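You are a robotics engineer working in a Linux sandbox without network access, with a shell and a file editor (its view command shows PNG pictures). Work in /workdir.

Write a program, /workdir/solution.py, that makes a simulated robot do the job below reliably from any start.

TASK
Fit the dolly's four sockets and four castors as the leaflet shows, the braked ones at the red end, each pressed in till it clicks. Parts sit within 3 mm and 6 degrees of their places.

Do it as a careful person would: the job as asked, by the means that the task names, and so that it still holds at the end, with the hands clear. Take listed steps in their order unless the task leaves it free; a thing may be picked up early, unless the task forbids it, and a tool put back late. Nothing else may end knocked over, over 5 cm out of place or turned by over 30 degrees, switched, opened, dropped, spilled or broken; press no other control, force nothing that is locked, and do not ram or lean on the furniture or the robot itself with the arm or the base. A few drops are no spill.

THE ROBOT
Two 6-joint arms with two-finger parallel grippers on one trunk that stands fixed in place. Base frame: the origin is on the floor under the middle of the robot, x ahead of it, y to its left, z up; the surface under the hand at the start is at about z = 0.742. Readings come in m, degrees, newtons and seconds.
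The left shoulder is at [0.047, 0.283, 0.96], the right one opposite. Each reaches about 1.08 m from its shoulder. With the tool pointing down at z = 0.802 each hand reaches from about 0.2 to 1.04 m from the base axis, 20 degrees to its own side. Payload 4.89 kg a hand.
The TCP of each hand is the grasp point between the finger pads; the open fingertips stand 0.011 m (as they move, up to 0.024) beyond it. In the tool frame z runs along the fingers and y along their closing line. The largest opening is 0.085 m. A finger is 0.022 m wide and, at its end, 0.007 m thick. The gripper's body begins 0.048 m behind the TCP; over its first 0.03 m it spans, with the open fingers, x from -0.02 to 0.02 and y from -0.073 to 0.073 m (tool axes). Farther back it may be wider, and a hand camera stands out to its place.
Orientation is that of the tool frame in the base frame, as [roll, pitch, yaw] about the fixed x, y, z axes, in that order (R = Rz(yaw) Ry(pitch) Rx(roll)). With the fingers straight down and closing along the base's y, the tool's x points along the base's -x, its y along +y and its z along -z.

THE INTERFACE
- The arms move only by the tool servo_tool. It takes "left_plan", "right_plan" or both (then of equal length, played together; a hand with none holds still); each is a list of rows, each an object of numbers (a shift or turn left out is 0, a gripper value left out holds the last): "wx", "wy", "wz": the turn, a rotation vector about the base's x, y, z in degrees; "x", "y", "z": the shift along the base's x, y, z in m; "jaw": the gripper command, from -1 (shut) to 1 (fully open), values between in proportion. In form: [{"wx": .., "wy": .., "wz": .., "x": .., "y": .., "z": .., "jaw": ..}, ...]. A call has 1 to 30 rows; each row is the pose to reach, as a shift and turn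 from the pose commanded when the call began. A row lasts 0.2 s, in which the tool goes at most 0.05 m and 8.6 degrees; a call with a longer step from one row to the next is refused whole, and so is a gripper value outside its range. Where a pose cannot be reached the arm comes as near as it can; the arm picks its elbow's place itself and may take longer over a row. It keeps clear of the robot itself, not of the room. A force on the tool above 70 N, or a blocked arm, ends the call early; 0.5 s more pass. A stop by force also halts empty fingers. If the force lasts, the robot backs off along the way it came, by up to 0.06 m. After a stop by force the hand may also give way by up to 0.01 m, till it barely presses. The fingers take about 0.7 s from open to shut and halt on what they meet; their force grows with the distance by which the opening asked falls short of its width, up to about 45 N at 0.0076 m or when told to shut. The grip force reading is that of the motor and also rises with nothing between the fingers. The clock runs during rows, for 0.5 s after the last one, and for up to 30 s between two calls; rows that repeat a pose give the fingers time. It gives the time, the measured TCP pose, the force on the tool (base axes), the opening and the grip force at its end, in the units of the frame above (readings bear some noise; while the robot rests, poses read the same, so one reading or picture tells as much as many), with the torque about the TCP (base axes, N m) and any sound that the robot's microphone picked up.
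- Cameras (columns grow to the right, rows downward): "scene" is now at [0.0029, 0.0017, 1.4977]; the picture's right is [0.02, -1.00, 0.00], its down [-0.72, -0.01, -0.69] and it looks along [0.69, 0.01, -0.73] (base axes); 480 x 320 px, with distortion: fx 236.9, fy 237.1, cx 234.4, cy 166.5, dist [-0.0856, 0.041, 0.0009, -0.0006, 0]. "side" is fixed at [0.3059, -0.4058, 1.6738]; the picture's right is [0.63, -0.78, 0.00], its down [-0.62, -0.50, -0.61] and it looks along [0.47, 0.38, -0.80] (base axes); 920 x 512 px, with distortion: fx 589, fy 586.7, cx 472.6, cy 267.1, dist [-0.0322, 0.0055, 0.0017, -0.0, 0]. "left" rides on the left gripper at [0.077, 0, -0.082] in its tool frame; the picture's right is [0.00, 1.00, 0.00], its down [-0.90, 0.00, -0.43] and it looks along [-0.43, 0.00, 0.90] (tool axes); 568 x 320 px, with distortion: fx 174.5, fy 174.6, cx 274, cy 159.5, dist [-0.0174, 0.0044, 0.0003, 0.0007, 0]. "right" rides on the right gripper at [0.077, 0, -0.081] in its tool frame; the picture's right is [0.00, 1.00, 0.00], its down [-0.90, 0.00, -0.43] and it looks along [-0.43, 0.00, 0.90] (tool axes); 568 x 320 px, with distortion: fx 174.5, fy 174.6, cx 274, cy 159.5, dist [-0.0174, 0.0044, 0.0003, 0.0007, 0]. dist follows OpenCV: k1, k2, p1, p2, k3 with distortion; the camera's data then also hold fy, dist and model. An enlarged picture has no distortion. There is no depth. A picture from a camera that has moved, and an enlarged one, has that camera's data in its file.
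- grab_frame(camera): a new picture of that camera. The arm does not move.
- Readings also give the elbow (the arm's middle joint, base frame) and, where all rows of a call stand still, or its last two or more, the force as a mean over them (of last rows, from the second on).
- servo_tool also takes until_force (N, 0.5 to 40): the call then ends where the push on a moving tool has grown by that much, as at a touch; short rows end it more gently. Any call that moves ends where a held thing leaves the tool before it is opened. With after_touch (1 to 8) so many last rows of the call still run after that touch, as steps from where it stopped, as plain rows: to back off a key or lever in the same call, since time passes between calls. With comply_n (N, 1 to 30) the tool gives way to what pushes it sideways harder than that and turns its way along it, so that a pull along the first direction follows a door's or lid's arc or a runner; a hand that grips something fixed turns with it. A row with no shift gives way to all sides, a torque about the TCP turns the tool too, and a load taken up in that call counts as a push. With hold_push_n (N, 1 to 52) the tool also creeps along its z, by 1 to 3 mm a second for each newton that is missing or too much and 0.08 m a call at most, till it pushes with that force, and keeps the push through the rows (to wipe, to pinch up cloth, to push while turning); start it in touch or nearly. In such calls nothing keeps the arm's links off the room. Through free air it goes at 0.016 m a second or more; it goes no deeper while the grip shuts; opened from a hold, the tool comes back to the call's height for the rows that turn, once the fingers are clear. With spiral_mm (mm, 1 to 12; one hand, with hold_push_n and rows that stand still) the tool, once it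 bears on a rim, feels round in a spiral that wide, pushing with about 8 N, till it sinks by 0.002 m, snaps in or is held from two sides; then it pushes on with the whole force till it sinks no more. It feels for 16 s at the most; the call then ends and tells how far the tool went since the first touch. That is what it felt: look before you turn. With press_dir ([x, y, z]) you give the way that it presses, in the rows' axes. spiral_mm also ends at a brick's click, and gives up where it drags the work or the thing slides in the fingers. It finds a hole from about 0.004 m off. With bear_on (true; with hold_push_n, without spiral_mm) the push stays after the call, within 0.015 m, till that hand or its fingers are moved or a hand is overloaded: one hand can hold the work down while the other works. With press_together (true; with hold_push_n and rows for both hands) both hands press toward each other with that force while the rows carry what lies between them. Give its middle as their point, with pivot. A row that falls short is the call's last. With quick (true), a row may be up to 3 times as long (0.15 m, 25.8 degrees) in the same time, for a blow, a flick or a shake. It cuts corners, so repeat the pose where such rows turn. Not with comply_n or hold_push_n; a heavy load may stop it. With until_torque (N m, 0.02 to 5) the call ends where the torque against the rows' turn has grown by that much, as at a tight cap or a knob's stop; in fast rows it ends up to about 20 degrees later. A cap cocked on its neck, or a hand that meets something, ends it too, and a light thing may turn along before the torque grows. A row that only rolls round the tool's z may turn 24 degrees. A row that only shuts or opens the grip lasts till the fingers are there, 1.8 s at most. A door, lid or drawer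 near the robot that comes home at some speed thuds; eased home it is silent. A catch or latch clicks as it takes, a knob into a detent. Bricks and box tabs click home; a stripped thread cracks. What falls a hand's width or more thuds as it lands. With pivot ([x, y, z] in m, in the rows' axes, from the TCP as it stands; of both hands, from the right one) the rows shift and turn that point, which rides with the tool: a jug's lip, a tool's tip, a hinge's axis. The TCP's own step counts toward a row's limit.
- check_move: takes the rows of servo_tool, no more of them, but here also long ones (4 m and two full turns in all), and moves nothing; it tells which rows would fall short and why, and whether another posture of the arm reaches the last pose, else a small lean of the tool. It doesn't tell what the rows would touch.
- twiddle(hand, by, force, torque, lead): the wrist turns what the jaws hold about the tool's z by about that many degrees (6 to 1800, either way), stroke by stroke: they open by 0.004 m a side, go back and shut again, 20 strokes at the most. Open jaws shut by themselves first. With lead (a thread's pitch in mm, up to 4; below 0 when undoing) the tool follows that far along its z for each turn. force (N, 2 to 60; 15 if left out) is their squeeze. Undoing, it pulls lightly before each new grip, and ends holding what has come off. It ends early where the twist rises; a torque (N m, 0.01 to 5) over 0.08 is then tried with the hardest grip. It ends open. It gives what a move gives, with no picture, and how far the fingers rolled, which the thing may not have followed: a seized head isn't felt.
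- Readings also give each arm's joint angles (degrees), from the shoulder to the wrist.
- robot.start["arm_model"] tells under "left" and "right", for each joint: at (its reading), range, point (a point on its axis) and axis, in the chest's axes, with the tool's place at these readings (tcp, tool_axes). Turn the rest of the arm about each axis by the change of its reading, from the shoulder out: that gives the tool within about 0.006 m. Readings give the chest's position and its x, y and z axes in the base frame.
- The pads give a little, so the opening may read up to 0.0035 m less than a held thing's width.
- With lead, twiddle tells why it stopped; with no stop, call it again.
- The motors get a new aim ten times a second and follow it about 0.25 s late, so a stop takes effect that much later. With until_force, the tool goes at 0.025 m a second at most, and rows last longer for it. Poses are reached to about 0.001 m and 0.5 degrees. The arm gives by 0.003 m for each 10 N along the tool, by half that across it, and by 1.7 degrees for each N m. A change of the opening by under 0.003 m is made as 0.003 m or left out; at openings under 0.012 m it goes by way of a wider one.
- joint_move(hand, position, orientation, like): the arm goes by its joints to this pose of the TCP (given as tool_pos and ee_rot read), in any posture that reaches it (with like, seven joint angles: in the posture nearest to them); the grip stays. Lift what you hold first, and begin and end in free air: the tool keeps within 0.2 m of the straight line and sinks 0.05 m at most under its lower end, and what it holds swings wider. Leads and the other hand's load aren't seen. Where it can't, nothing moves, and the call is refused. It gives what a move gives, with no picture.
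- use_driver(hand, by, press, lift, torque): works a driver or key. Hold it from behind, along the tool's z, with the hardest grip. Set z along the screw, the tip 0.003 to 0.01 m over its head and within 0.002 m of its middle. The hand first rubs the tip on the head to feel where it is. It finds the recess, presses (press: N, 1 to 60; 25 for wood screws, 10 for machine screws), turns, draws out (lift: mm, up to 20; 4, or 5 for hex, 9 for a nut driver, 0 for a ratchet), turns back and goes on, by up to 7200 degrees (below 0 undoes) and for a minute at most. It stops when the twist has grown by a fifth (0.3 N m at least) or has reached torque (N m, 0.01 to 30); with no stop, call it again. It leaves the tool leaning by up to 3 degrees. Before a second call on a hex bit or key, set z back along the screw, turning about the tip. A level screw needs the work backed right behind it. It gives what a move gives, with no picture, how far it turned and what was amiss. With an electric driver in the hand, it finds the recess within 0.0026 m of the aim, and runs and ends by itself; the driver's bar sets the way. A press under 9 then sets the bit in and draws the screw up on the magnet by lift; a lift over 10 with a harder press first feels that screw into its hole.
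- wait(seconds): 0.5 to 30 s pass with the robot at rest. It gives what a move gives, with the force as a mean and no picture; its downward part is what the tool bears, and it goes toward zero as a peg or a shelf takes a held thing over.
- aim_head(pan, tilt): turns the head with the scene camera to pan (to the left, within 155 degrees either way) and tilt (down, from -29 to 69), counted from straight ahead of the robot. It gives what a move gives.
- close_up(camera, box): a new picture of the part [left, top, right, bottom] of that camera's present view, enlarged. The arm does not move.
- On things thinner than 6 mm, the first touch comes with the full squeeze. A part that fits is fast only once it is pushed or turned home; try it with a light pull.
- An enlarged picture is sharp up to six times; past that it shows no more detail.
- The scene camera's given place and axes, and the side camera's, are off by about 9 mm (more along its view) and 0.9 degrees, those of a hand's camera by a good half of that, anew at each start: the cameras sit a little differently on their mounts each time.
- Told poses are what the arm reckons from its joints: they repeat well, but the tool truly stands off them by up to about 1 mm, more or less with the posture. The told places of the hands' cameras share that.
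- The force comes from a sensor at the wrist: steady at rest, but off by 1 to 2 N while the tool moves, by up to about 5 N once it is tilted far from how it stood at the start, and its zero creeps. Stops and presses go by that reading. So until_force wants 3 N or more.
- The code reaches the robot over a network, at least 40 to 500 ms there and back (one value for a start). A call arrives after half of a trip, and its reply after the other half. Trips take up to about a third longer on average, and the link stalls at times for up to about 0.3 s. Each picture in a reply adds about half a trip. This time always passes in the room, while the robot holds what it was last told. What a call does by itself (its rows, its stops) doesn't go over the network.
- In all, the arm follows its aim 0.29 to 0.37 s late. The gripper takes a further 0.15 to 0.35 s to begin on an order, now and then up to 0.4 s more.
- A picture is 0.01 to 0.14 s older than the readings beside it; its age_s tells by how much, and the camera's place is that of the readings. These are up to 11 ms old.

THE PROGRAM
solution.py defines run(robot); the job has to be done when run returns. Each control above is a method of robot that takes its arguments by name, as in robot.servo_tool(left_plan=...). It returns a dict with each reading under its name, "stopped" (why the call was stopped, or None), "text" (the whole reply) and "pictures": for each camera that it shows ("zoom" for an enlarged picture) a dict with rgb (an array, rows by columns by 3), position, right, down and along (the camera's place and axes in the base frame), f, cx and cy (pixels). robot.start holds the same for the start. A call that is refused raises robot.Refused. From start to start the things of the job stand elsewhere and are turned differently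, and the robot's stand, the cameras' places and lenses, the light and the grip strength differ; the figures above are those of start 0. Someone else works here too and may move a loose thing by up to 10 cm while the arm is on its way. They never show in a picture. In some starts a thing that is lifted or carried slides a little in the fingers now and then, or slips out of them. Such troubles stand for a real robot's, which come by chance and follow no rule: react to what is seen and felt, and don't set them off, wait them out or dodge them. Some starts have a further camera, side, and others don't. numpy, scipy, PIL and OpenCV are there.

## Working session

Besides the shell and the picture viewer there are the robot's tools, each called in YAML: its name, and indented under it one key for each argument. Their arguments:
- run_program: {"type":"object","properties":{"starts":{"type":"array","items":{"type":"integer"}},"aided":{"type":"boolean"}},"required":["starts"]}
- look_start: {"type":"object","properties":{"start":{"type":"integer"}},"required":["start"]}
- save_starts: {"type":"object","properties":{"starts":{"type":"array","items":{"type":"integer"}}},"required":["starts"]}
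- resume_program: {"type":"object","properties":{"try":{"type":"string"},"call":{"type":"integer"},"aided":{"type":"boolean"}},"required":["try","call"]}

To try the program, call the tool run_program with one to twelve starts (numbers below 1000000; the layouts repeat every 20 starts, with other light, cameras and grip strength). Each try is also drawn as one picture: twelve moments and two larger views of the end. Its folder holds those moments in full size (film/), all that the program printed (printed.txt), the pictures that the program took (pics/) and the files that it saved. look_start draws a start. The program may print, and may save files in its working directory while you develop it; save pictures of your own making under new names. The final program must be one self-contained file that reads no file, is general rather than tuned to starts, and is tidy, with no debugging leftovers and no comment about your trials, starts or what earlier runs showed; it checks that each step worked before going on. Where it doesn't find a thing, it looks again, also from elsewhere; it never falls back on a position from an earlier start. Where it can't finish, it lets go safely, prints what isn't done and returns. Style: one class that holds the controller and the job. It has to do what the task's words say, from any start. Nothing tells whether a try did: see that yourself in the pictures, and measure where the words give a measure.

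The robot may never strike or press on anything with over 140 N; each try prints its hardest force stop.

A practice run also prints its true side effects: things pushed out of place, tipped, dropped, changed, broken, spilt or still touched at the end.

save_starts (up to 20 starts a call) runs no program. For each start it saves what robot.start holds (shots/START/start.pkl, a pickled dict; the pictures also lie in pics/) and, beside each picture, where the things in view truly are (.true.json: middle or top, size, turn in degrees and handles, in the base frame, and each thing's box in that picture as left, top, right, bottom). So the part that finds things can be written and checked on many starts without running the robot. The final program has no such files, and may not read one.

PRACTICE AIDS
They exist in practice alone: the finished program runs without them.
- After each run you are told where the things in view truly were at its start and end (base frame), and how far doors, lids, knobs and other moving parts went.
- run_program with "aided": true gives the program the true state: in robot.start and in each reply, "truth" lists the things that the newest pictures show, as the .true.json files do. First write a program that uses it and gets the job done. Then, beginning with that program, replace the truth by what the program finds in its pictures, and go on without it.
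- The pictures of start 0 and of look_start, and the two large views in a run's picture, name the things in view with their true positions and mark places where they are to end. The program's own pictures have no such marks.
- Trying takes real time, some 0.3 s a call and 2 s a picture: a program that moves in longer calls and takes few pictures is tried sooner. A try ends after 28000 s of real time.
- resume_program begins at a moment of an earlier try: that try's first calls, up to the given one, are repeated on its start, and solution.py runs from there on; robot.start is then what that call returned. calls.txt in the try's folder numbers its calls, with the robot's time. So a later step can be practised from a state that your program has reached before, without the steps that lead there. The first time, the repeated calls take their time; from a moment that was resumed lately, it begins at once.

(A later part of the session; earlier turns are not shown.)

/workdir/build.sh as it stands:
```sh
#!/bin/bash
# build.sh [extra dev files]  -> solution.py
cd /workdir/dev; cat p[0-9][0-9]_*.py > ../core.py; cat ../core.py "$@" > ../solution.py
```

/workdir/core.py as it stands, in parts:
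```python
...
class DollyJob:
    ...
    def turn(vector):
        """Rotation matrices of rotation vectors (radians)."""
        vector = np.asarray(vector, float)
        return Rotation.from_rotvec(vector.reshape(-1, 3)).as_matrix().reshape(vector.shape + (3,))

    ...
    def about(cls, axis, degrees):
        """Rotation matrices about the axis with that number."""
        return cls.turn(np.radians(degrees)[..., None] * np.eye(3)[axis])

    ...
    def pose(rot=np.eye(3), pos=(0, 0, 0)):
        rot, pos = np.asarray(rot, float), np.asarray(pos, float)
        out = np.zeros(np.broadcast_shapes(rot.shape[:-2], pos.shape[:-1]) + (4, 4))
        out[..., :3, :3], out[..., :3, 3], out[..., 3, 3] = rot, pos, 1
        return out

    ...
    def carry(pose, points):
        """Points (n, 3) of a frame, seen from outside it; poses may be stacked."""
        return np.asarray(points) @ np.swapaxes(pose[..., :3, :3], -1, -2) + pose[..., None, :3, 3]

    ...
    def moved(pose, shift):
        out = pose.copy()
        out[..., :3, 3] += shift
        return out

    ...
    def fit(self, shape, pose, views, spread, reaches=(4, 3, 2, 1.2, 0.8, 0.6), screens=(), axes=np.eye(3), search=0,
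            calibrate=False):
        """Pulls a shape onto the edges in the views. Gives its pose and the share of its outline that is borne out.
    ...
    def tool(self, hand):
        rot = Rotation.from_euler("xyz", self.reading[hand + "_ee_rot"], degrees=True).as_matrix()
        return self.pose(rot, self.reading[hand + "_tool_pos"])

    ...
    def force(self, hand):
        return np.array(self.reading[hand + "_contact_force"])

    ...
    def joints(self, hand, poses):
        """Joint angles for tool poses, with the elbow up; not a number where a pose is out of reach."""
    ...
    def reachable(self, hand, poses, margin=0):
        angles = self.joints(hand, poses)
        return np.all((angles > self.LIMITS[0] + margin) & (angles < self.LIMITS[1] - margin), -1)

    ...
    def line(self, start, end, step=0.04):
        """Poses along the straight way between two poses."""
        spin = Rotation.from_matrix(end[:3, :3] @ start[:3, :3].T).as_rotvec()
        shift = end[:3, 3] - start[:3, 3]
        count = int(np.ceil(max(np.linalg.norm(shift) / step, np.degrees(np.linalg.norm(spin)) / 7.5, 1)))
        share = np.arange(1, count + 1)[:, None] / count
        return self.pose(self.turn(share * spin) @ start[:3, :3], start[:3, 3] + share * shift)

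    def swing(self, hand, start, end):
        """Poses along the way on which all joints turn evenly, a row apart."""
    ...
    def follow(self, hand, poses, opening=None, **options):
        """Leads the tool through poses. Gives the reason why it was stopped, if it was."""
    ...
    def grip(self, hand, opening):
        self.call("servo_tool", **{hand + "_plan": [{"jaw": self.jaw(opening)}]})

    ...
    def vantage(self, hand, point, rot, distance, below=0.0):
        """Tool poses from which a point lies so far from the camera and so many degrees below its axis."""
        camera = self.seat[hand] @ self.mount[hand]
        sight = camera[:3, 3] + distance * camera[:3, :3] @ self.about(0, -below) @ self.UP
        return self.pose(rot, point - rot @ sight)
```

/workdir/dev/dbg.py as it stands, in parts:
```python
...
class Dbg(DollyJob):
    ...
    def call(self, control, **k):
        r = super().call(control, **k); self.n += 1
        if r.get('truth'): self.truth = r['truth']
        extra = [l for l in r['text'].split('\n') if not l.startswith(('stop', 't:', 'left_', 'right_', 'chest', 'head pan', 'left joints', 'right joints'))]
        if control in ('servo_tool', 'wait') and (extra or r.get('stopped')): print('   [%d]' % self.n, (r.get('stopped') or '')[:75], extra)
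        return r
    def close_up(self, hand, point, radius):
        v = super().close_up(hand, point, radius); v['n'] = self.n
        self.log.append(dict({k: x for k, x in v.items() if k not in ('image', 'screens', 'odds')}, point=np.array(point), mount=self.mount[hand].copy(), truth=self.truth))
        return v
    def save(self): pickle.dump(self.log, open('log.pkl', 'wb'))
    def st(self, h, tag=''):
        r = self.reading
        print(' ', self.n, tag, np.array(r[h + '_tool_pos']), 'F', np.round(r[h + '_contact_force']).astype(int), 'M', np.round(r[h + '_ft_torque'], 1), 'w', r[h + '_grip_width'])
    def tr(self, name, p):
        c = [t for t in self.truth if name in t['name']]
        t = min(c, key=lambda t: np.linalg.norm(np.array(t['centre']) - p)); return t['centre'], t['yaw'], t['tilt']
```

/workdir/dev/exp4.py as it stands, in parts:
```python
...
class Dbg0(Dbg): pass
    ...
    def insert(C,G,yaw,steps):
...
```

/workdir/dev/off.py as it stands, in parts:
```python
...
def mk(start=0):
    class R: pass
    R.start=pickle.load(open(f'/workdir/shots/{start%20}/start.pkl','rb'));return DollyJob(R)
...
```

View /workdir/start0/pics/000_side.png

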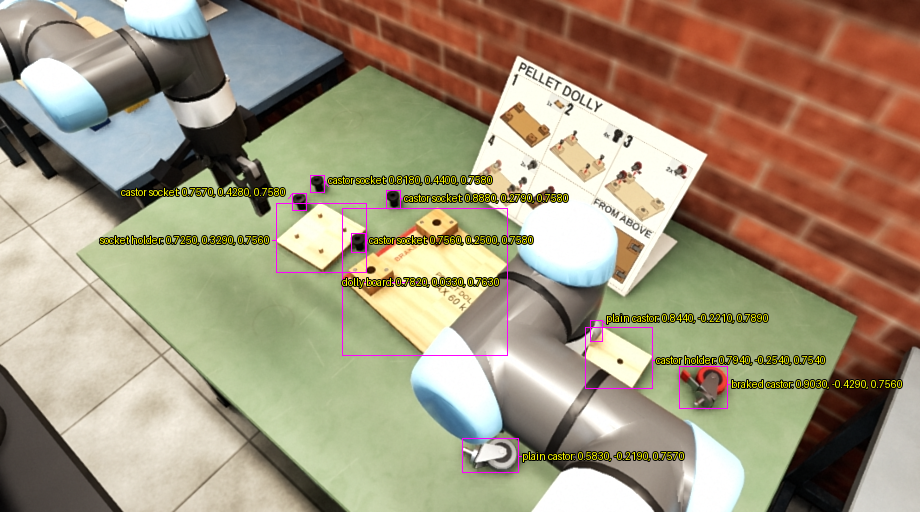

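```bash
cd /workdir && cat > dev/exp6.py <<'EOF'
def run(robot):
    d=Dbg(robot)
    try: job(d)
    finally: d.save()
def job(d):
    def go(h,T,**k): return d.follow(h,d.swing(h,d.tool(h),T),**k)
    def ln(h,T,step=0.04,**k): return d.follow(h,d.line(d.tool(h),T,step),**k)
    d.mount['right']=d.pose(d.turn(np.radians([-.17,.017,.3176])),[.0004,.0016,.0028])
    h='right';top=np.array([.7111,.166,.792]);d.st(h,'start')
    ax=d.about(2,120)[:,0];T=d.pose(d.about(2,120-180)@d.DOWN,top+.008*ax+[0,0,.032])
    ln(h,d.moved(T,[0,0,.07]),opening=.06);ln(h,T);d.st(h,'at');d.grip(h,0);d.call('wait',seconds=.5);d.st(h,'grip')
    for i in range(3): d.call('servo_tool',right_plan=[{'z':.001}]*3);d.st(h,'pull')
    d.call('servo_tool',right_plan=[{'z':-.003}]*3);d.st(h,'back')
    for i in range(10):
        r=d.call('servo_tool',right_plan=[{'z':-.002}]*3);d.st(h)
        if 'heard' in r['text'] or r['stopped']: break
    d.call('servo_tool',right_plan=[{'z':.00035*d.force(h)[2]}]*3);d.st(h,'unload')
    for i in range(3): d.call('servo_tool',right_plan=[{'z':.001}]*3);d.st(h,'pull')
    d.call('servo_tool',right_plan=[{'z':-.003}]*3);d.st(h,'back')
    d.close_up(h,top+[0,0,.03],.06);print(d.tr('plain',top+[0,0,.03]))
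    for i in range(3): d.call('servo_tool',right_plan=[{'wz':-5}]*3,pivot=list(map(float,-.008*ax)));d.st(h,'turn')
    d.grip(h,.06);ln(h,d.moved(d.tool(h),[0,0,.07]));d.close_up(h,top+[0,0,.03],.06);print(d.tr('plain',top+[0,0,.03]))
EOF
./build.sh dbg.py exp6.py
```

```text
(no output)
```

resume_program:
  try: "008_start0"
  call: 134
  aided: true

```text
start 0: the program ran to its end; ended at 271 s after 34 calls; force stops 0; side effects: none; picture: runs/009_start0/film.png
truly, at the start (base frame, m): dolly board middle [0.782, 0.033, 0.763], turned -96.0 degrees; castor socket middle [0.757, 0.428, 0.758], turned -34.0 degrees; castor socket middle [0.818, 0.44, 0.758], turned 110.0 degrees; castor socket middle [0.756, 0.25, 0.758], turned 127.0 degrees; castor socket middle [0.888, 0.279, 0.758], turned -102.0 degrees; braked castor middle [0.741, -0.232, 0.789], turned -88.0 degrees; braked castor middle [0.903, -0.429, 0.756], turned 72.0 degrees; plain castor middle [0.844, -0.221, 0.789], turned -88.0 degrees; plain castor middle [0.583, -0.219, 0.757], turned 15.0 degrees; socket holder middle [0.725, 0.329, 0.756], turned -86.0 degrees; castor holder middle [0.794, -0.254, 0.754], turned -88.0 degrees
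truly, at the end (base frame, m): dolly board middle [0.782, 0.033, 0.763], turned -96.0 degrees; castor socket middle [0.711, 0.166, 0.776], turned -35.0 degrees; castor socket middle [0.818, 0.44, 0.758], turned 110.0 degrees; castor socket middle [0.756, 0.25, 0.758], turned 127.0 degrees; castor socket middle [0.88, 0.148, 0.776], turned -103.0 degrees; braked castor middle [0.741, -0.232, 0.789], turned -88.0 degrees; braked castor middle [0.903, -0.429, 0.756], turned 72.0 degrees; plain castor middle [0.844, -0.221, 0.789], turned -88.0 degrees; plain castor middle [0.707, 0.179, 0.815], turned 105.0 degrees; socket holder middle [0.725, 0.329, 0.756], turned -86.0 degrees; dolly leaflet middle [1.098, -0.029, 0.875], turned -95.0 degrees
  0 start [0.7029 0.1806 0.8959] F [ 0 -1  0] M [ 0.1 -0.  -0. ] w 0.0
  2 at [0.706  0.173  0.8242] F [0 0 0] M [ 0.  -0.1  0. ] w 0.0605
  4 grip [0.7061 0.173  0.8245] F [0 0 1] M [0. 0. 0.] w 0.028
  5 pull [0.7063 0.1729 0.8248] F [0 0 0] M [-0.  0.  0.] w 0.028
  6 pull [0.7063 0.1728 0.8256] F [0 0 0] M [-0. -0.  0.] w 0.028
  7 pull [0.7062 0.1731 0.8266] F [ 0  0 -1] M [-0.  0.  0.] w 0.028
  8 back [0.7064 0.1729 0.8245] F [0 0 0] M [ 0.  -0.1 -0. ] w 0.028
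  9  [0.7064 0.1729 0.8245] F [-1 -1  4] M [ 0. -0. -0.] w 0.028
  10  [0.7065 0.1729 0.8245] F [-2 -2  7] M [ 0. -0.  0.] w 0.028
  11  [0.7065 0.173  0.8245] F [-3 -2 11] M [0. 0. 0.] w 0.028
  12  [0.7066 0.1731 0.8245] F [-3 -3 14] M [0.  0.1 0. ] w 0.028
  13  [0.7067 0.1732 0.8245] F [-4 -4 18] M [ 0.   0.1 -0. ] w 0.028
  14  [0.7068 0.1732 0.8245] F [-5 -4 22] M [ 0.   0.1 -0. ] w 0.028
  15  [0.7069 0.1731 0.8245] F [-6 -5 25] M [ 0.   0.2 -0. ] w 0.028
  16  [0.7068 0.1733 0.8242] F [-6 -6 28] M [ 0.   0.2 -0.1] w 0.028
  17  [0.7068 0.1733 0.8242] F [-7 -6 32] M [-0.   0.2 -0.1] w 0.028
  18  [0.7068 0.1733 0.8242] F [-8 -7 36] M [-0.   0.3 -0.1] w 0.028
  19 unload [0.7067 0.1732 0.8243] F [ 0  0 13] M [ 0.1  0.  -0. ] w 0.028
  20 pull [0.7068 0.1733 0.8243] F [-3 -2 13] M [ 0.   0.1 -0. ] w 0.028
  21 pull [0.7068 0.1734 0.8243] F [-2 -2 11] M [ 0.   0.1 -0. ] w 0.028
  22 pull [0.7068 0.1734 0.8243] F [-2 -2  9] M [ 0.  0. -0.] w 0.028
  23 back [0.7068 0.1734 0.8243] F [-4 -3 14] M [-0.  0. -0.] w 0.028
([0.704, 0.178, 0.815], 120.0, 1)
  25 turn [0.7067 0.1732 0.8243] F [-3 -4 14] M [0.1 0.1 0. ] w 0.028
  26 turn [0.7076 0.1735 0.8243] F [-4 -4 14] M [0.1 0.2 0. ] w 0.028
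  27 turn [0.7081 0.1735 0.8241] F [-3 -3 14] M [0.  0.1 0. ] w 0.028
([0.707, 0.179, 0.815], 105.0, 1)
```

```bash
cd /workdir && cat > dev/exp6.py <<'EOF'
def run(robot):
    d=Dbg(robot)
    try: job(d)
    finally: d.save()
def job(d):
    def go(h,T,**k): return d.follow(h,d.swing(h,d.tool(h),T),**k)
    def ln(h,T,step=0.04,**k): return d.follow(h,d.line(d.tool(h),T,step),**k)
    d.mount['right']=d.pose(d.turn(np.radians([-.17,.017,.3176])),[.0004,.0016,.0028])
    h='right';top=np.array([.7111,.166,.792]);d.st(h,'start')
    def at(yaw,z=.032): return d.pose(d.about(2,yaw-180)@d.DOWN,top+.008*d.about(2,yaw)[:,0]+[0,0,z])
    T=at(120)
    ln(h,d.moved(T,[0,0,.07]),opening=.06);ln(h,T);d.st(h,'at');d.grip(h,0);d.call('wait',seconds=.5);d.st(h,'grip')
    def press():
        tot=0
        for i in range(8):
            r=d.call('servo_tool',right_plan=[{'z':-.004}]*3);d.st(h);tot+=.004
            if 'heard' in r['text'] or r['stopped'] or d.force(h)[2]>56: break
        d.call('servo_tool',right_plan=[{'z':tot}]*3);d.st(h,'unload')
    press()
    print(d.joints(h,at(264)))
    d.follow(h,np.array([at(y) for y in np.arange(126,265,6)]));d.st(h,'turned')
    press()
    d.grip(h,.06);ln(h,d.moved(d.tool(h),[0,0,.07]));d.close_up(h,top+[0,0,.03],.06);print(d.tr('plain',top+[0,0,.03]))
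EOF
./build.sh dbg.py exp6.py
```

```text
(no output)
```

resume_program:
  try: "008_start0"
  call: 134
  aided: true

```text
start 0: the program ran to its end; ended at 271 s after 30 calls; force stops 0; side effects: none; picture: runs/010_start0/film.png
truly, at the start (base frame, m): dolly board middle [0.782, 0.033, 0.763], turned -96.0 degrees; castor socket middle [0.757, 0.428, 0.758], turned -34.0 degrees; castor socket middle [0.818, 0.44, 0.758], turned 110.0 degrees; castor socket middle [0.756, 0.25, 0.758], turned 127.0 degrees; castor socket middle [0.888, 0.279, 0.758], turned -102.0 degrees; braked castor middle [0.741, -0.232, 0.789], turned -88.0 degrees; braked castor middle [0.903, -0.429, 0.756], turned 72.0 degrees; plain castor middle [0.844, -0.221, 0.789], turned -88.0 degrees; plain castor middle [0.583, -0.219, 0.757], turned 15.0 degrees; socket holder middle [0.725, 0.329, 0.756], turned -86.0 degrees; castor holder middle [0.794, -0.254, 0.754], turned -88.0 degrees
truly, at the end (base frame, m): dolly board middle [0.782, 0.033, 0.763], turned -96.0 degrees; castor socket middle [0.818, 0.44, 0.758], turned 110.0 degrees; castor socket middle [0.756, 0.25, 0.758], turned 127.0 degrees; castor socket middle [0.88, 0.148, 0.776], turned -103.0 degrees; braked castor middle [0.741, -0.232, 0.789], turned -88.0 degrees; braked castor middle [0.903, -0.429, 0.756], turned 72.0 degrees; plain castor middle [0.844, -0.221, 0.789], turned -88.0 degrees; plain castor middle [0.709, 0.151, 0.815], turned -96.0 degrees; socket holder middle [0.725, 0.329, 0.756], turned -86.0 degrees; dolly leaflet middle [1.098, -0.029, 0.875], turned -95.0 degrees; castor holder middle [0.794, -0.254, 0.754], turned -88.0 degrees
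  0 start [0.7029 0.1806 0.8959] F [ 0 -1  0] M [0.1 0.  0. ] w 0.0
  2 at [0.707  0.173  0.8233] F [0 0 0] M [ 0. -0.  0.] w 0.0605
  4 grip [0.7071 0.173  0.8235] F [0 0 0] M [ 0. -0.  0.] w 0.028
  5  [0.7071 0.173  0.8235] F [-2 -2  7] M [0. 0. 0.] w 0.028
  6  [0.7071 0.1729 0.8234] F [-3 -2 14] M [-0.   0.1 -0. ] w 0.028
  7  [0.7072 0.1729 0.8234] F [-5 -4 21] M [-0.1  0.2 -0. ] w 0.028
  8  [0.7072 0.1729 0.8234] F [-6 -5 28] M [-0.   0.3 -0. ] w 0.028
  9  [0.7073 0.1729 0.8233] F [-8 -7 35] M [-0.1  0.3 -0. ] w 0.028
  10  [0.7075 0.1726 0.8226] F [-9 -8 41] M [-0.2  0.3 -0. ] w 0.028
  11  [0.7075 0.1727 0.8224] F [-10  -8  47] M [-0.3  0.3 -0. ] w 0.028
  12  [0.7075 0.1728 0.8222] F [-12  -9  54] M [-0.4  0.4 -0. ] w 0.028
  13 unload [0.7076 0.1728 0.8225] F [0 0 0] M [ 0. -0.  0.] w 0.028
[ 32.7754  62.7448  40.3226 103.0675  90.     -51.2246]
  14 turned [0.7101 0.1585 0.8241] F [ 0 -1  0] M [ 0.1 -0.1  0. ] w 0.028
  15  [0.7104 0.1583 0.8224] F [ 0 -1  3] M [0.1 0.  0. ] w 0.028
  16  [0.7104 0.1583 0.8223] F [-1 -2 10] M [0.1 0.2 0. ] w 0.028
  17  [0.7105 0.1583 0.8223] F [-3 -3 16] M [0.1 0.3 0. ] w 0.028
  18  [0.7106 0.1584 0.8223] F [-4 -5 24] M [0.1 0.4 0.1] w 0.028
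  19  [0.7106 0.1584 0.8222] F [-6 -6 31] M [0.  0.4 0. ] w 0.028
  20  [0.7106 0.1584 0.8222] F [-8 -7 38] M [-0.   0.4  0. ] w 0.028
  21  [0.7106 0.1584 0.8222] F [-10  -8  45] M [-0.1  0.4  0. ] w 0.028
  22  [0.7105 0.1584 0.8221] F [-11 -10  53] M [-0.   0.4  0. ] w 0.028
  23 unload [0.7096 0.1585 0.8248] F [ 0  0 -2] M [-0.  0.  0.] w 0.028
([0.709, 0.151, 0.815], -96.0, 4)
```

```bash
cd /workdir && sed -n 80,104p runs/007_start0/calls.txt | tr '\n' ';'; head -20 runs/007_start0/printed.txt; cat > dev/exp6.py <<'EOF'
def run(robot):
    d=Dbg(robot)
    try: job(d)
    finally: d.save()
def job(d):
    def go(h,T,**k): return d.follow(h,d.swing(h,d.tool(h),T),**k)
    def ln(h,T,step=0.04,**k): return d.follow(h,d.line(d.tool(h),T,step),**k)
    d.mount['right']=d.pose(d.turn(np.radians([-.17,.017,.3176])),[.0004,.0016,.0028])
    h='right';top=np.array([.7111,.166,.792]);d.st(h,'start');d.st('left')
    C=d.shapes['braked'];V=[];c=np.array([.741,-.232,.789]);Rc=d.about(2,-88)
    for yaw,tilt in((0,20),(-90,0)):
        go(h,d.vantage(h,c,d.about(2,yaw)@d.about(1,-tilt)@d.DOWN,.22,0),opening=.06);V.append(d.close_up(h,c,.06))
    P,s=d.fit(C,d.pose(Rc,c-Rc@C['middle']),V,[.005,.005,.005,5,5,5],search=5);print('castor',P,s)
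    G=d.pose(d.about(2,180)@d.DOWN,[.008,0,.032])
    if not d.reachable(h,P@G): G=G@d.pose(d.about(2,180))
    T=P@G;go(h,d.moved(T,[0,0,.08]));ln(h,T);d.grip(h,0);d.st(h,'grip');ln(h,d.moved(T,[0,0,.12]))
    T=d.pose(d.about(2,-96),top)@G;print(d.joints(h,T));go(h,d.moved(T,[0,0,.05]));ln(h,d.moved(T,[0,0,.021]));d.close_up(h,top+[0,0,.03],.06)
    ln(h,d.moved(T,[0,0,-.003]),.004,until_force=5);d.st(h,'touch')
    if d.tool(h)[2,3]>T[2,3]+.008: d.call('servo_tool',right_plan=[{}]*3,hold_push_n=10,spiral_mm=5,press_dir=[0,0,-1]);d.st(h,'spiral')
    def press():
        tot=0
        for i in range(8):
            r=d.call('servo_tool',right_plan=[{'z':-.004}]*3);d.st(h);tot+=.004
            if 'heard' in r['text'] or r['stopped'] or d.force(h)[2]>56: break
        d.call('servo_tool',right_plan=[{'z':tot}]*3);d.st(h,'unload')
    press()
    for i in range(3): d.call('servo_tool',right_plan=[{'z':.001}]*3);d.st(h,'pull')
    d.call('servo_tool',right_plan=[{'z':-.003}]*3);d.st(h,'back')
    d.grip(h,.06);ln(h,d.moved(d.tool(h),[0,0,.07]));d.close_up(h,top+[0,0,.03],.06);print(d.tr('braked',top+[0,0,.03]))
EOF
./build.sh dbg.py exp6.py
```

```text
80 137.5 s close_up;81 137.9 s grab_frame;82 138.3 s grab_frame;83 138.7 s grab_frame;84 140.2 s wait;85 142.3 s servo_tool;86 143.8 s servo_tool;87 145.3 s servo_tool;88 146.8 s servo_tool;89 148.2 s servo_tool;90 149.7 s servo_tool;91 151.2 s servo_tool;92 152.7 s servo_tool;93 154.2 s servo_tool;94 155.7 s servo_tool;95 157.2 s servo_tool;96 158.6 s servo_tool;97 160.1 s servo_tool;98 163.9 s servo_tool;99 167.1 s servo_tool;100 167.3 s close_up;101 171.2 s servo_tool;102 171.4 s close_up;103 174.4 s servo_tool;104 175.9 s servo_tool;   [3] stopped in row 3 (left hand): the force on the tool changed by as much as w []
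  3 touch [0.7113 0.1663 0.8173] F [-1 -1  2] M [ 0.1 -0.1  0. ] w 0.0
  4  [0.7114 0.1663 0.8172] F [-2  0  6] M [ 0.1 -0.1  0. ] w 0.0
  5  [0.7114 0.1663 0.8172] F [-3  0 10] M [ 0.1 -0.   0. ] w 0.0
  6  [0.7114 0.1663 0.8171] F [-4  0 14] M [0.1 0.  0. ] w 0.0
  7  [0.7114 0.1663 0.817 ] F [-5  0 18] M [0.2 0.  0. ] w 0.0
   [8]  ['heard: snap']
  8  [0.711  0.1665 0.816 ] F [-7  2 21] M [0.1 0.  0. ] w 0.0
  9  [0.7109 0.1664 0.8159] F [-7  4 25] M [0.1 0.1 0. ] w 0.0
  10  [0.7109 0.1664 0.8159] F [-8  4 29] M [0.1 0.2 0. ] w 0.0
  11  [0.711  0.1664 0.8159] F [-9  5 33] M [0.1 0.2 0. ] w 0.0
  12  [0.7111 0.1664 0.8159] F [-10   5  37] M [0.1 0.2 0. ] w 0.0
castor [ 0.565  -0.1998  0.7593] 0.7169790833071982
[-0.1971  0.7109 -0.6751] [ 0.1582 -0.6566 -0.7375] [ 0.5944 -0.2446  0.7674] [ -12.973    36.9219  108.5009  117.9069  130.425  -127.4592]
[-0.1971  0.7109 -0.6751] [-0.1582  0.6566  0.7375] [ 0.5944 -0.2446  0.7674] [-12.973   36.9219 108.5009 117.9069 130.425   52.5408]
  20 at [ 0.5937 -0.2435  0.7666] F [-1 -2  1] M [ 0.1 -0.1 -0.1] w 0.0752
  21 grip [ 0.5939 -0.2437  0.7668] F [ 0 -1  1] M [ 0.1 -0.1 -0.1] w 0.05
  22 lift [ 0.5948 -0.2449  0.888 ] F [-1 -1 -1] M [ 0.  -0.  -0.1] w 0.05
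[ 35.4432  52.9284  81.2778 179.0768  86.1539   3.8547]
held [-0.0001 -0.0013 -0.0021] [-1.3998  0.2491  0.6735] 0.7263466810654461
```

resume_program:
  try: "007_start0"
  call: 98
  aided: true

```text
start 0: the program ran to its end; ended at 212 s after 29 calls; force stops 0; side effects: none; picture: runs/011_start0/film.png
truly, at the start (base frame, m): dolly board middle [0.782, 0.033, 0.763], turned -96.0 degrees; castor socket middle [0.757, 0.428, 0.758], turned -34.0 degrees; castor socket middle [0.818, 0.44, 0.758], turned 110.0 degrees; castor socket middle [0.756, 0.25, 0.758], turned 127.0 degrees; castor socket middle [0.888, 0.279, 0.758], turned -102.0 degrees; braked castor middle [0.741, -0.232, 0.789], turned -88.0 degrees; braked castor middle [0.903, -0.429, 0.756], turned 72.0 degrees; plain castor middle [0.844, -0.221, 0.789], turned -88.0 degrees; plain castor middle [0.583, -0.219, 0.757], turned 15.0 degrees; socket holder middle [0.725, 0.329, 0.756], turned -86.0 degrees; castor holder middle [0.794, -0.254, 0.754], turned -88.0 degrees
truly, at the end (base frame, m): dolly board middle [0.783, 0.033, 0.763], turned -96.0 degrees; castor socket middle [0.711, 0.166, 0.776], turned -35.0 degrees; castor socket middle [0.818, 0.44, 0.758], turned 110.0 degrees; castor socket middle [0.756, 0.25, 0.758], turned 127.0 degrees; castor socket middle [0.88, 0.148, 0.776], turned -103.0 degrees; braked castor middle [0.709, 0.146, 0.815], turned -96.0 degrees; braked castor middle [0.903, -0.429, 0.756], turned 72.0 degrees; plain castor middle [0.845, -0.221, 0.789], turned -88.0 degrees; plain castor middle [0.583, -0.219, 0.757], turned 15.0 degrees; socket holder middle [0.725, 0.329, 0.756], turned -86.0 degrees; dolly leaflet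 middle [1.098, -0.029, 0.875], turned -95.0 degrees; castor holder middle [0.794, -0.254, 0.754], turned -88.0 degrees
  0 start [ 0.4206 -0.4996  1.0506] F [ 0  0 -1] M [ 0. -0. -0.] w 0.0851
  0  [0.4199 0.5002 1.0499] F [0 0 0] M [ 0. -0. -0.] w 0.0851
castor [[ 0.0295  0.9996 -0.0014  0.7408]
 [-0.9984  0.0294 -0.0474 -0.21  ]
 [-0.0473  0.0028  0.9989  0.7676]
 [ 0.      0.      0.      1.    ]] 0.6883413520896581
  7 grip [ 0.7413 -0.2197  0.7989] F [0 0 1] M [0. 0. 0.] w 0.028
[ 32.7754  62.7448  40.3226 103.0675  90.     -51.2246]
   [12] stopped in row 7 (right hand): the force on the tool changed by as much as  []
  12 touch [0.7106 0.1585 0.8263] F [0 0 2] M [-0.  0.  0.] w 0.028
  13  [0.7106 0.1587 0.8261] F [-2 -1  8] M [ 0. -0.  0.] w 0.028
  14  [0.7107 0.1588 0.826 ] F [-3 -2 13] M [-0.   0.1  0. ] w 0.028
  15  [0.7107 0.1587 0.826 ] F [-4 -1 20] M [-0.   0.1  0. ] w 0.028
  16  [0.7107 0.1588 0.8259] F [-6 -5 28] M [-0.1  0.2  0. ] w 0.028
   [17]  ['heard: snap']
  17  [0.7099 0.1584 0.8249] F [-8 -4 32] M [-0.2  0.2  0. ] w 0.028
  18 unload [0.7099 0.1584 0.825 ] F [-1  0 -5] M [ 0.1 -0.2  0. ] w 0.028
  19 pull [0.7101 0.1585 0.825 ] F [ 0  0 -6] M [ 0.  -0.1  0. ] w 0.028
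  20 pull [0.7107 0.1588 0.8254] F [ 0 -1 -7] M [ 0.1 -0.1  0. ] w 0.028
  21 pull [0.7104 0.1586 0.8269] F [ 0 -1 -8] M [0.2 0.  0.1] w 0.028
  22 back [0.7108 0.159  0.8251] F [-1  1 -5] M [ 0.2 -0.1  0. ] w 0.028
([0.709, 0.146, 0.815], -96.0, 0)
```

```bash
cd /workdir && sed -n 108,120p runs/011_start0/calls.txt | tr '\n' ';'; cat > dev/exp6.py <<'EOF'
def run(robot):
    d=Dbg(robot)
    try: job(d)
    finally: d.save()
def job(d):
    def go(h,T,**k): return d.follow(h,d.swing(h,d.tool(h),T),**k)
    def ln(h,T,step=0.04,**k): return d.follow(h,d.line(d.tool(h),T,step),**k)
    h='right';top=np.array([.7106,.1665,.792]);d.st(h,'start');T0=d.tool(h)
    def at(yaw,T): return d.pose(d.about(2,yaw),top-d.about(2,yaw)@top)@T
    def press():
        tot=0
        for i in range(8):
            r=d.call('servo_tool',right_plan=[{'z':-.004}]*3);d.st(h);tot+=.004
            if 'heard' in r['text'] or r['stopped'] or d.force(h)[2]>56: break
        d.call('servo_tool',right_plan=[{'z':tot}]*3);d.st(h,'unload')
    d.follow(h,np.array([at(y,T0) for y in np.arange(-6,-91,-6)]));d.st(h,'turned')
    press()
    T1=d.tool(h)
    d.follow(h,np.array([at(y,T1) for y in np.arange(2,21,2)]),until_torque=.6);d.st(h,'turned back')
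    d.grip(h,.06);ln(h,d.moved(d.tool(h),[0,0,.07]));d.close_up(h,top+[0,0,.03],.06);print(d.tr('braked',top+[0,0,.03]))
EOF
./build.sh dbg.py exp6.py
```

```text
108 182.4 s servo_tool;109 184.3 s servo_tool;110 186.2 s servo_tool;111 189.2 s servo_tool;112 190.5 s servo_tool;113 190.8 s close_up;114 193.1 s servo_tool;115 194.6 s servo_tool;116 196.0 s servo_tool;117 197.5 s servo_tool;118 199.0 s servo_tool;119 200.5 s servo_tool;120 202.0 s servo_tool;
```

resume_program:
  try: "011_start0"
  call: 114
  aided: true

```text
start 0: the program ran to its end; ended at 212 s after 14 calls; force stops 0; side effects: none; picture: runs/012_start0/film.png
truly, at the start (base frame, m): dolly board middle [0.782, 0.033, 0.763], turned -96.0 degrees; castor socket middle [0.757, 0.428, 0.758], turned -34.0 degrees; castor socket middle [0.818, 0.44, 0.758], turned 110.0 degrees; castor socket middle [0.756, 0.25, 0.758], turned 127.0 degrees; castor socket middle [0.888, 0.279, 0.758], turned -102.0 degrees; braked castor middle [0.741, -0.232, 0.789], turned -88.0 degrees; braked castor middle [0.903, -0.429, 0.756], turned 72.0 degrees; plain castor middle [0.844, -0.221, 0.789], turned -88.0 degrees; plain castor middle [0.583, -0.219, 0.757], turned 15.0 degrees; socket holder middle [0.725, 0.329, 0.756], turned -86.0 degrees; castor holder middle [0.794, -0.254, 0.754], turned -88.0 degrees
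truly, at the end (base frame, m): dolly board middle [0.784, 0.035, 0.763], turned -94.0 degrees; castor socket middle [0.709, 0.166, 0.776], turned -34.0 degrees; castor socket middle [0.818, 0.44, 0.758], turned 110.0 degrees; castor socket middle [0.756, 0.25, 0.758], turned 127.0 degrees; castor socket middle [0.878, 0.153, 0.776], turned -101.0 degrees; braked castor middle [0.689, 0.168, 0.815], turned 175.0 degrees; braked castor middle [0.903, -0.429, 0.756], turned 72.0 degrees; plain castor middle [0.845, -0.221, 0.789], turned -88.0 degrees; plain castor middle [0.583, -0.219, 0.757], turned 15.0 degrees; socket holder middle [0.725, 0.329, 0.756], turned -86.0 degrees; dolly leaflet middle [1.098, -0.029, 0.875], turned -95.0 degrees
  0 start [0.7101 0.1578 0.8286] F [1 0 1] M [0.  0.1 0. ] w 0.028
  1 turned [0.7027 0.1668 0.8285] F [ 4 -1  1] M [-0.   0.1 -0. ] w 0.028
  2  [0.7029 0.1669 0.828 ] F [ 3 -3  7] M [-0.   0.2 -0. ] w 0.028
  3  [0.7029 0.1667 0.8268] F [ 2 -2 10] M [-0.1  0.2 -0. ] w 0.028
  4  [0.7029 0.1668 0.8265] F [ 1 -3 17] M [-0.1  0.2 -0. ] w 0.028
   [5]  ['heard: snap']
  5  [0.7034 0.1663 0.8257] F [ 0 -5 23] M [-0.   0.2 -0. ] w 0.028
  6 unload [0.7021 0.1668 0.8256] F [ 0 -2 -6] M [ 0.   0.2 -0. ] w 0.028
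   [7] stopped in row 3 (right hand): the torque grew by the amount asked; the com []
  7 turned back [0.7018 0.1665 0.8257] F [ 2  0 -3] M [0.1 0.  0.4] w 0.028
([0.689, 0.168, 0.815], 175.0, 0)
```

```bash
cd /workdir && cat > dev/exp6.py <<'EOF'
def run(robot):
    d=Dbg(robot)
    try: job(d)
    finally: d.save()
def job(d):
    def go(h,T,**k): return d.follow(h,d.swing(h,d.tool(h),T),**k)
    def ln(h,T,step=0.04,**k): return d.follow(h,d.line(d.tool(h),T,step),**k)
    h='right';top=np.array([.7106,.1665,.793]);d.st(h,'start');T0=d.tool(h)
    def press():
        tot=0
        for i in range(8):
            r=d.call('servo_tool',right_plan=[{'z':-.004}]*3);d.st(h);tot+=.004
            if 'heard' in r['text'] or r['stopped'] or d.force(h)[2]>56: break
        d.call('servo_tool',right_plan=[{'z':tot}]*3);d.st(h,'unload')
    ln(h,d.moved(T0,[0,0,-.002]));d.grip(h,.06);ln(h,d.moved(d.tool(h),[0,0,.09]));d.close_up(h,top+[0,0,.03],.06);print(d.tr('braked',top+[0,0,.03]))
    Q=d.pose(d.about(2,-96),top)
    Rt=d.about(2,0)@d.about(1,-30)@d.DOWN
    for k in (0,):
        T=d.pose(Rt,d.carry(Q,[[.015,0,.0647]])[0])@d.pose(np.eye(3),[-.009,0,-.024]);print(T,d.joints(h,T))
    ln(h,d.moved(T,[0,0,.03]),opening=0);ln(h,d.moved(T,[0,0,.006]));ln(h,d.moved(T,[0,0,-.01]),.004,until_force=4);d.st(h,'touch')
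    press()
    ln(h,d.moved(d.tool(h),[0,0,.07]));d.close_up(h,top+[0,0,.03],.06);print(d.tr('braked',top+[0,0,.03]))
EOF
./build.sh dbg.py exp6.py; cat > tmp/reach.py <<'EOF'
import sys; sys.path.insert(0,'/workdir/dev')
from off import *
d=mk(0)
for s in range(20):
    th=[t for f in glob.glob(f'/workdir/shots/{s}/pics/*.true.json') for t in (lambda j: j if isinstance(j,list) else j.get('things',j))(json.load(open(f)))]
    b=[t for t in th if 'board' in t['name']][0]
    B=d.pose(d.about(2,b['yaw']),[*b['centre'][:2],.742]);out=[]
    for p in d.carry(B,d.HOLES):
        Q=d.pose(B[:3,:3],p+[0,0,.008]);r=''
        for h in('left','right'):
            best='--'
            for t in(0,10,20,30,40):
                Ts=np.array([Q@d.pose(d.about(1,sg*t)@d.about(2,f)@d.DOWN,[.008,0,.008])@d.pose(np.eye(3),[0,0,-.024]) for sg in(-1,1) for f in(0,180)])
                if (d.reachable(h,Ts)&d.reachable(h,d.moved(Ts,[0,0,.04]))).any(): best='%2d'%t;break
            r+=h[0]+best+' '
        out.append(r)
    print(s,' | '.join(out))
EOF
python3 tmp/reach.py
```

```text
0 l 0 r 0  | l 0 r30  | l 0 r 0  | l30 r 0 
1 l 0 r20  | l 0 r 0  | l 0 r 0  | l 0 r 0 
2 l 0 r 0  | l 0 r 0  | l 0 r 0  | l 0 r 0 
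3 l 0 r 0  | l 0 r 0  | l 0 r 0  | l 0 r10 
4 l20 r30  | l40 r20  | l 0 r 0  | l 0 r 0 
5 l 0 r 0  | l 0 r 0  | l 0 r--  | l 0 r10 
6 l 0 r 0  | l 0 r10  | l10 r 0  | l10 r-- 
7 l 0 r 0  | l 0 r40  | l 0 r 0  | l20 r 0 
8 l 0 r 0  | l 0 r 0  | l 0 r 0  | l10 r 0 
9 l 0 r 0  | l 0 r 0  | l 0 r 0  | l 0 r 0 
10 l 0 r 0  | l 0 r 0  | l 0 r 0  | l 0 r 0 
11 l 0 r 0  | l 0 r30  | l 0 r 0  | l30 r 0 
12 l 0 r 0  | l 0 r 0  | l 0 r 0  | l 0 r 0 
13 l 0 r 0  | l 0 r 0  | l 0 r 0  | l10 r 0 
14 l 0 r 0  | l 0 r 0  | l-- r 0  | l10 r10 
15 l 0 r10  | l 0 r 0  | l 0 r 0  | l 0 r 0 
16 l 0 r 0  | l 0 r 0  | l-- r20  | l 0 r20 
17 l 0 r 0  | l 0 r 0  | l 0 r 0  | l 0 r 0 
18 l 0 r 0  | l 0 r 0  | l 0 r 0  | l10 r 0 
19 l 0 r 0  | l 0 r 0  | l 0 r 0  | l 0 r-- 
```

resume_program:
  try: "011_start0"
  call: 114
  aided: true

```text
start 0: the program ran to its end; ended at 219 s after 19 calls; force stops 0; side effects: none; picture: runs/013_start0/film.png
truly, at the start (base frame, m): dolly board middle [0.782, 0.033, 0.763], turned -96.0 degrees; castor socket middle [0.757, 0.428, 0.758], turned -34.0 degrees; castor socket middle [0.818, 0.44, 0.758], turned 110.0 degrees; castor socket middle [0.756, 0.25, 0.758], turned 127.0 degrees; castor socket middle [0.888, 0.279, 0.758], turned -102.0 degrees; braked castor middle [0.741, -0.232, 0.789], turned -88.0 degrees; braked castor middle [0.903, -0.429, 0.756], turned 72.0 degrees; plain castor middle [0.844, -0.221, 0.789], turned -88.0 degrees; plain castor middle [0.583, -0.219, 0.757], turned 15.0 degrees; socket holder middle [0.725, 0.329, 0.756], turned -86.0 degrees; castor holder middle [0.794, -0.254, 0.754], turned -88.0 degrees
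truly, at the end (base frame, m): dolly board middle [0.782, 0.033, 0.763], turned -96.0 degrees; castor socket middle [0.711, 0.166, 0.776], turned -35.0 degrees; castor socket middle [0.818, 0.44, 0.758], turned 110.0 degrees; castor socket middle [0.756, 0.25, 0.758], turned 127.0 degrees; castor socket middle [0.88, 0.148, 0.776], turned -103.0 degrees; braked castor middle [0.708, 0.146, 0.815], turned -96.0 degrees; braked castor middle [0.903, -0.429, 0.756], turned 72.0 degrees; plain castor middle [0.845, -0.221, 0.789], turned -88.0 degrees; plain castor middle [0.583, -0.219, 0.757], turned 15.0 degrees; socket holder middle [0.725, 0.329, 0.756], turned -86.0 degrees; dolly leaflet middle [1.098, -0.029, 0.875], turned -95.0 degrees
  0 start [0.7101 0.1578 0.8286] F [1 0 1] M [0.  0.1 0. ] w 0.028
([0.709, 0.146, 0.817], -96.0, 0)
[[-0.866   0.      0.5     0.7048]
 [ 0.      1.      0.      0.1516]
 [-0.5     0.     -0.866   0.883 ]
 [ 0.      0.      0.      1.    ]] [ 37.5436  50.0109  67.6835 142.2914  72.2609  33.6467]
   [7] stopped in row 4 (right hand): the force on the tool changed by as much as  []
  7 touch [0.7054 0.1517 0.8837] F [0 1 3] M [-0.2  0.1 -0.1] w 0.0
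  8  [0.7054 0.1518 0.8835] F [0 1 8] M [-0.2  0.1 -0.1] w 0.0
  9  [0.7052 0.1522 0.8833] F [ 2  0 15] M [-0.2  0.1 -0.1] w 0.0
  10  [0.7054 0.152  0.8831] F [-1  0 21] M [-0.2  0.2 -0.1] w 0.0
  11  [0.7054 0.1518 0.8828] F [ 0 -2 26] M [-0.2  0.1 -0.1] w 0.0
   [12]  ['heard: snap']
  12  [0.7049 0.1519 0.8822] F [-4 -4 32] M [-0.3  0.2 -0.1] w 0.0
  13 unload [0.7048 0.1514 0.8835] F [0 0 1] M [-0.1  0.1 -0. ] w 0.0
([0.708, 0.146, 0.815], -96.0, 0)
```

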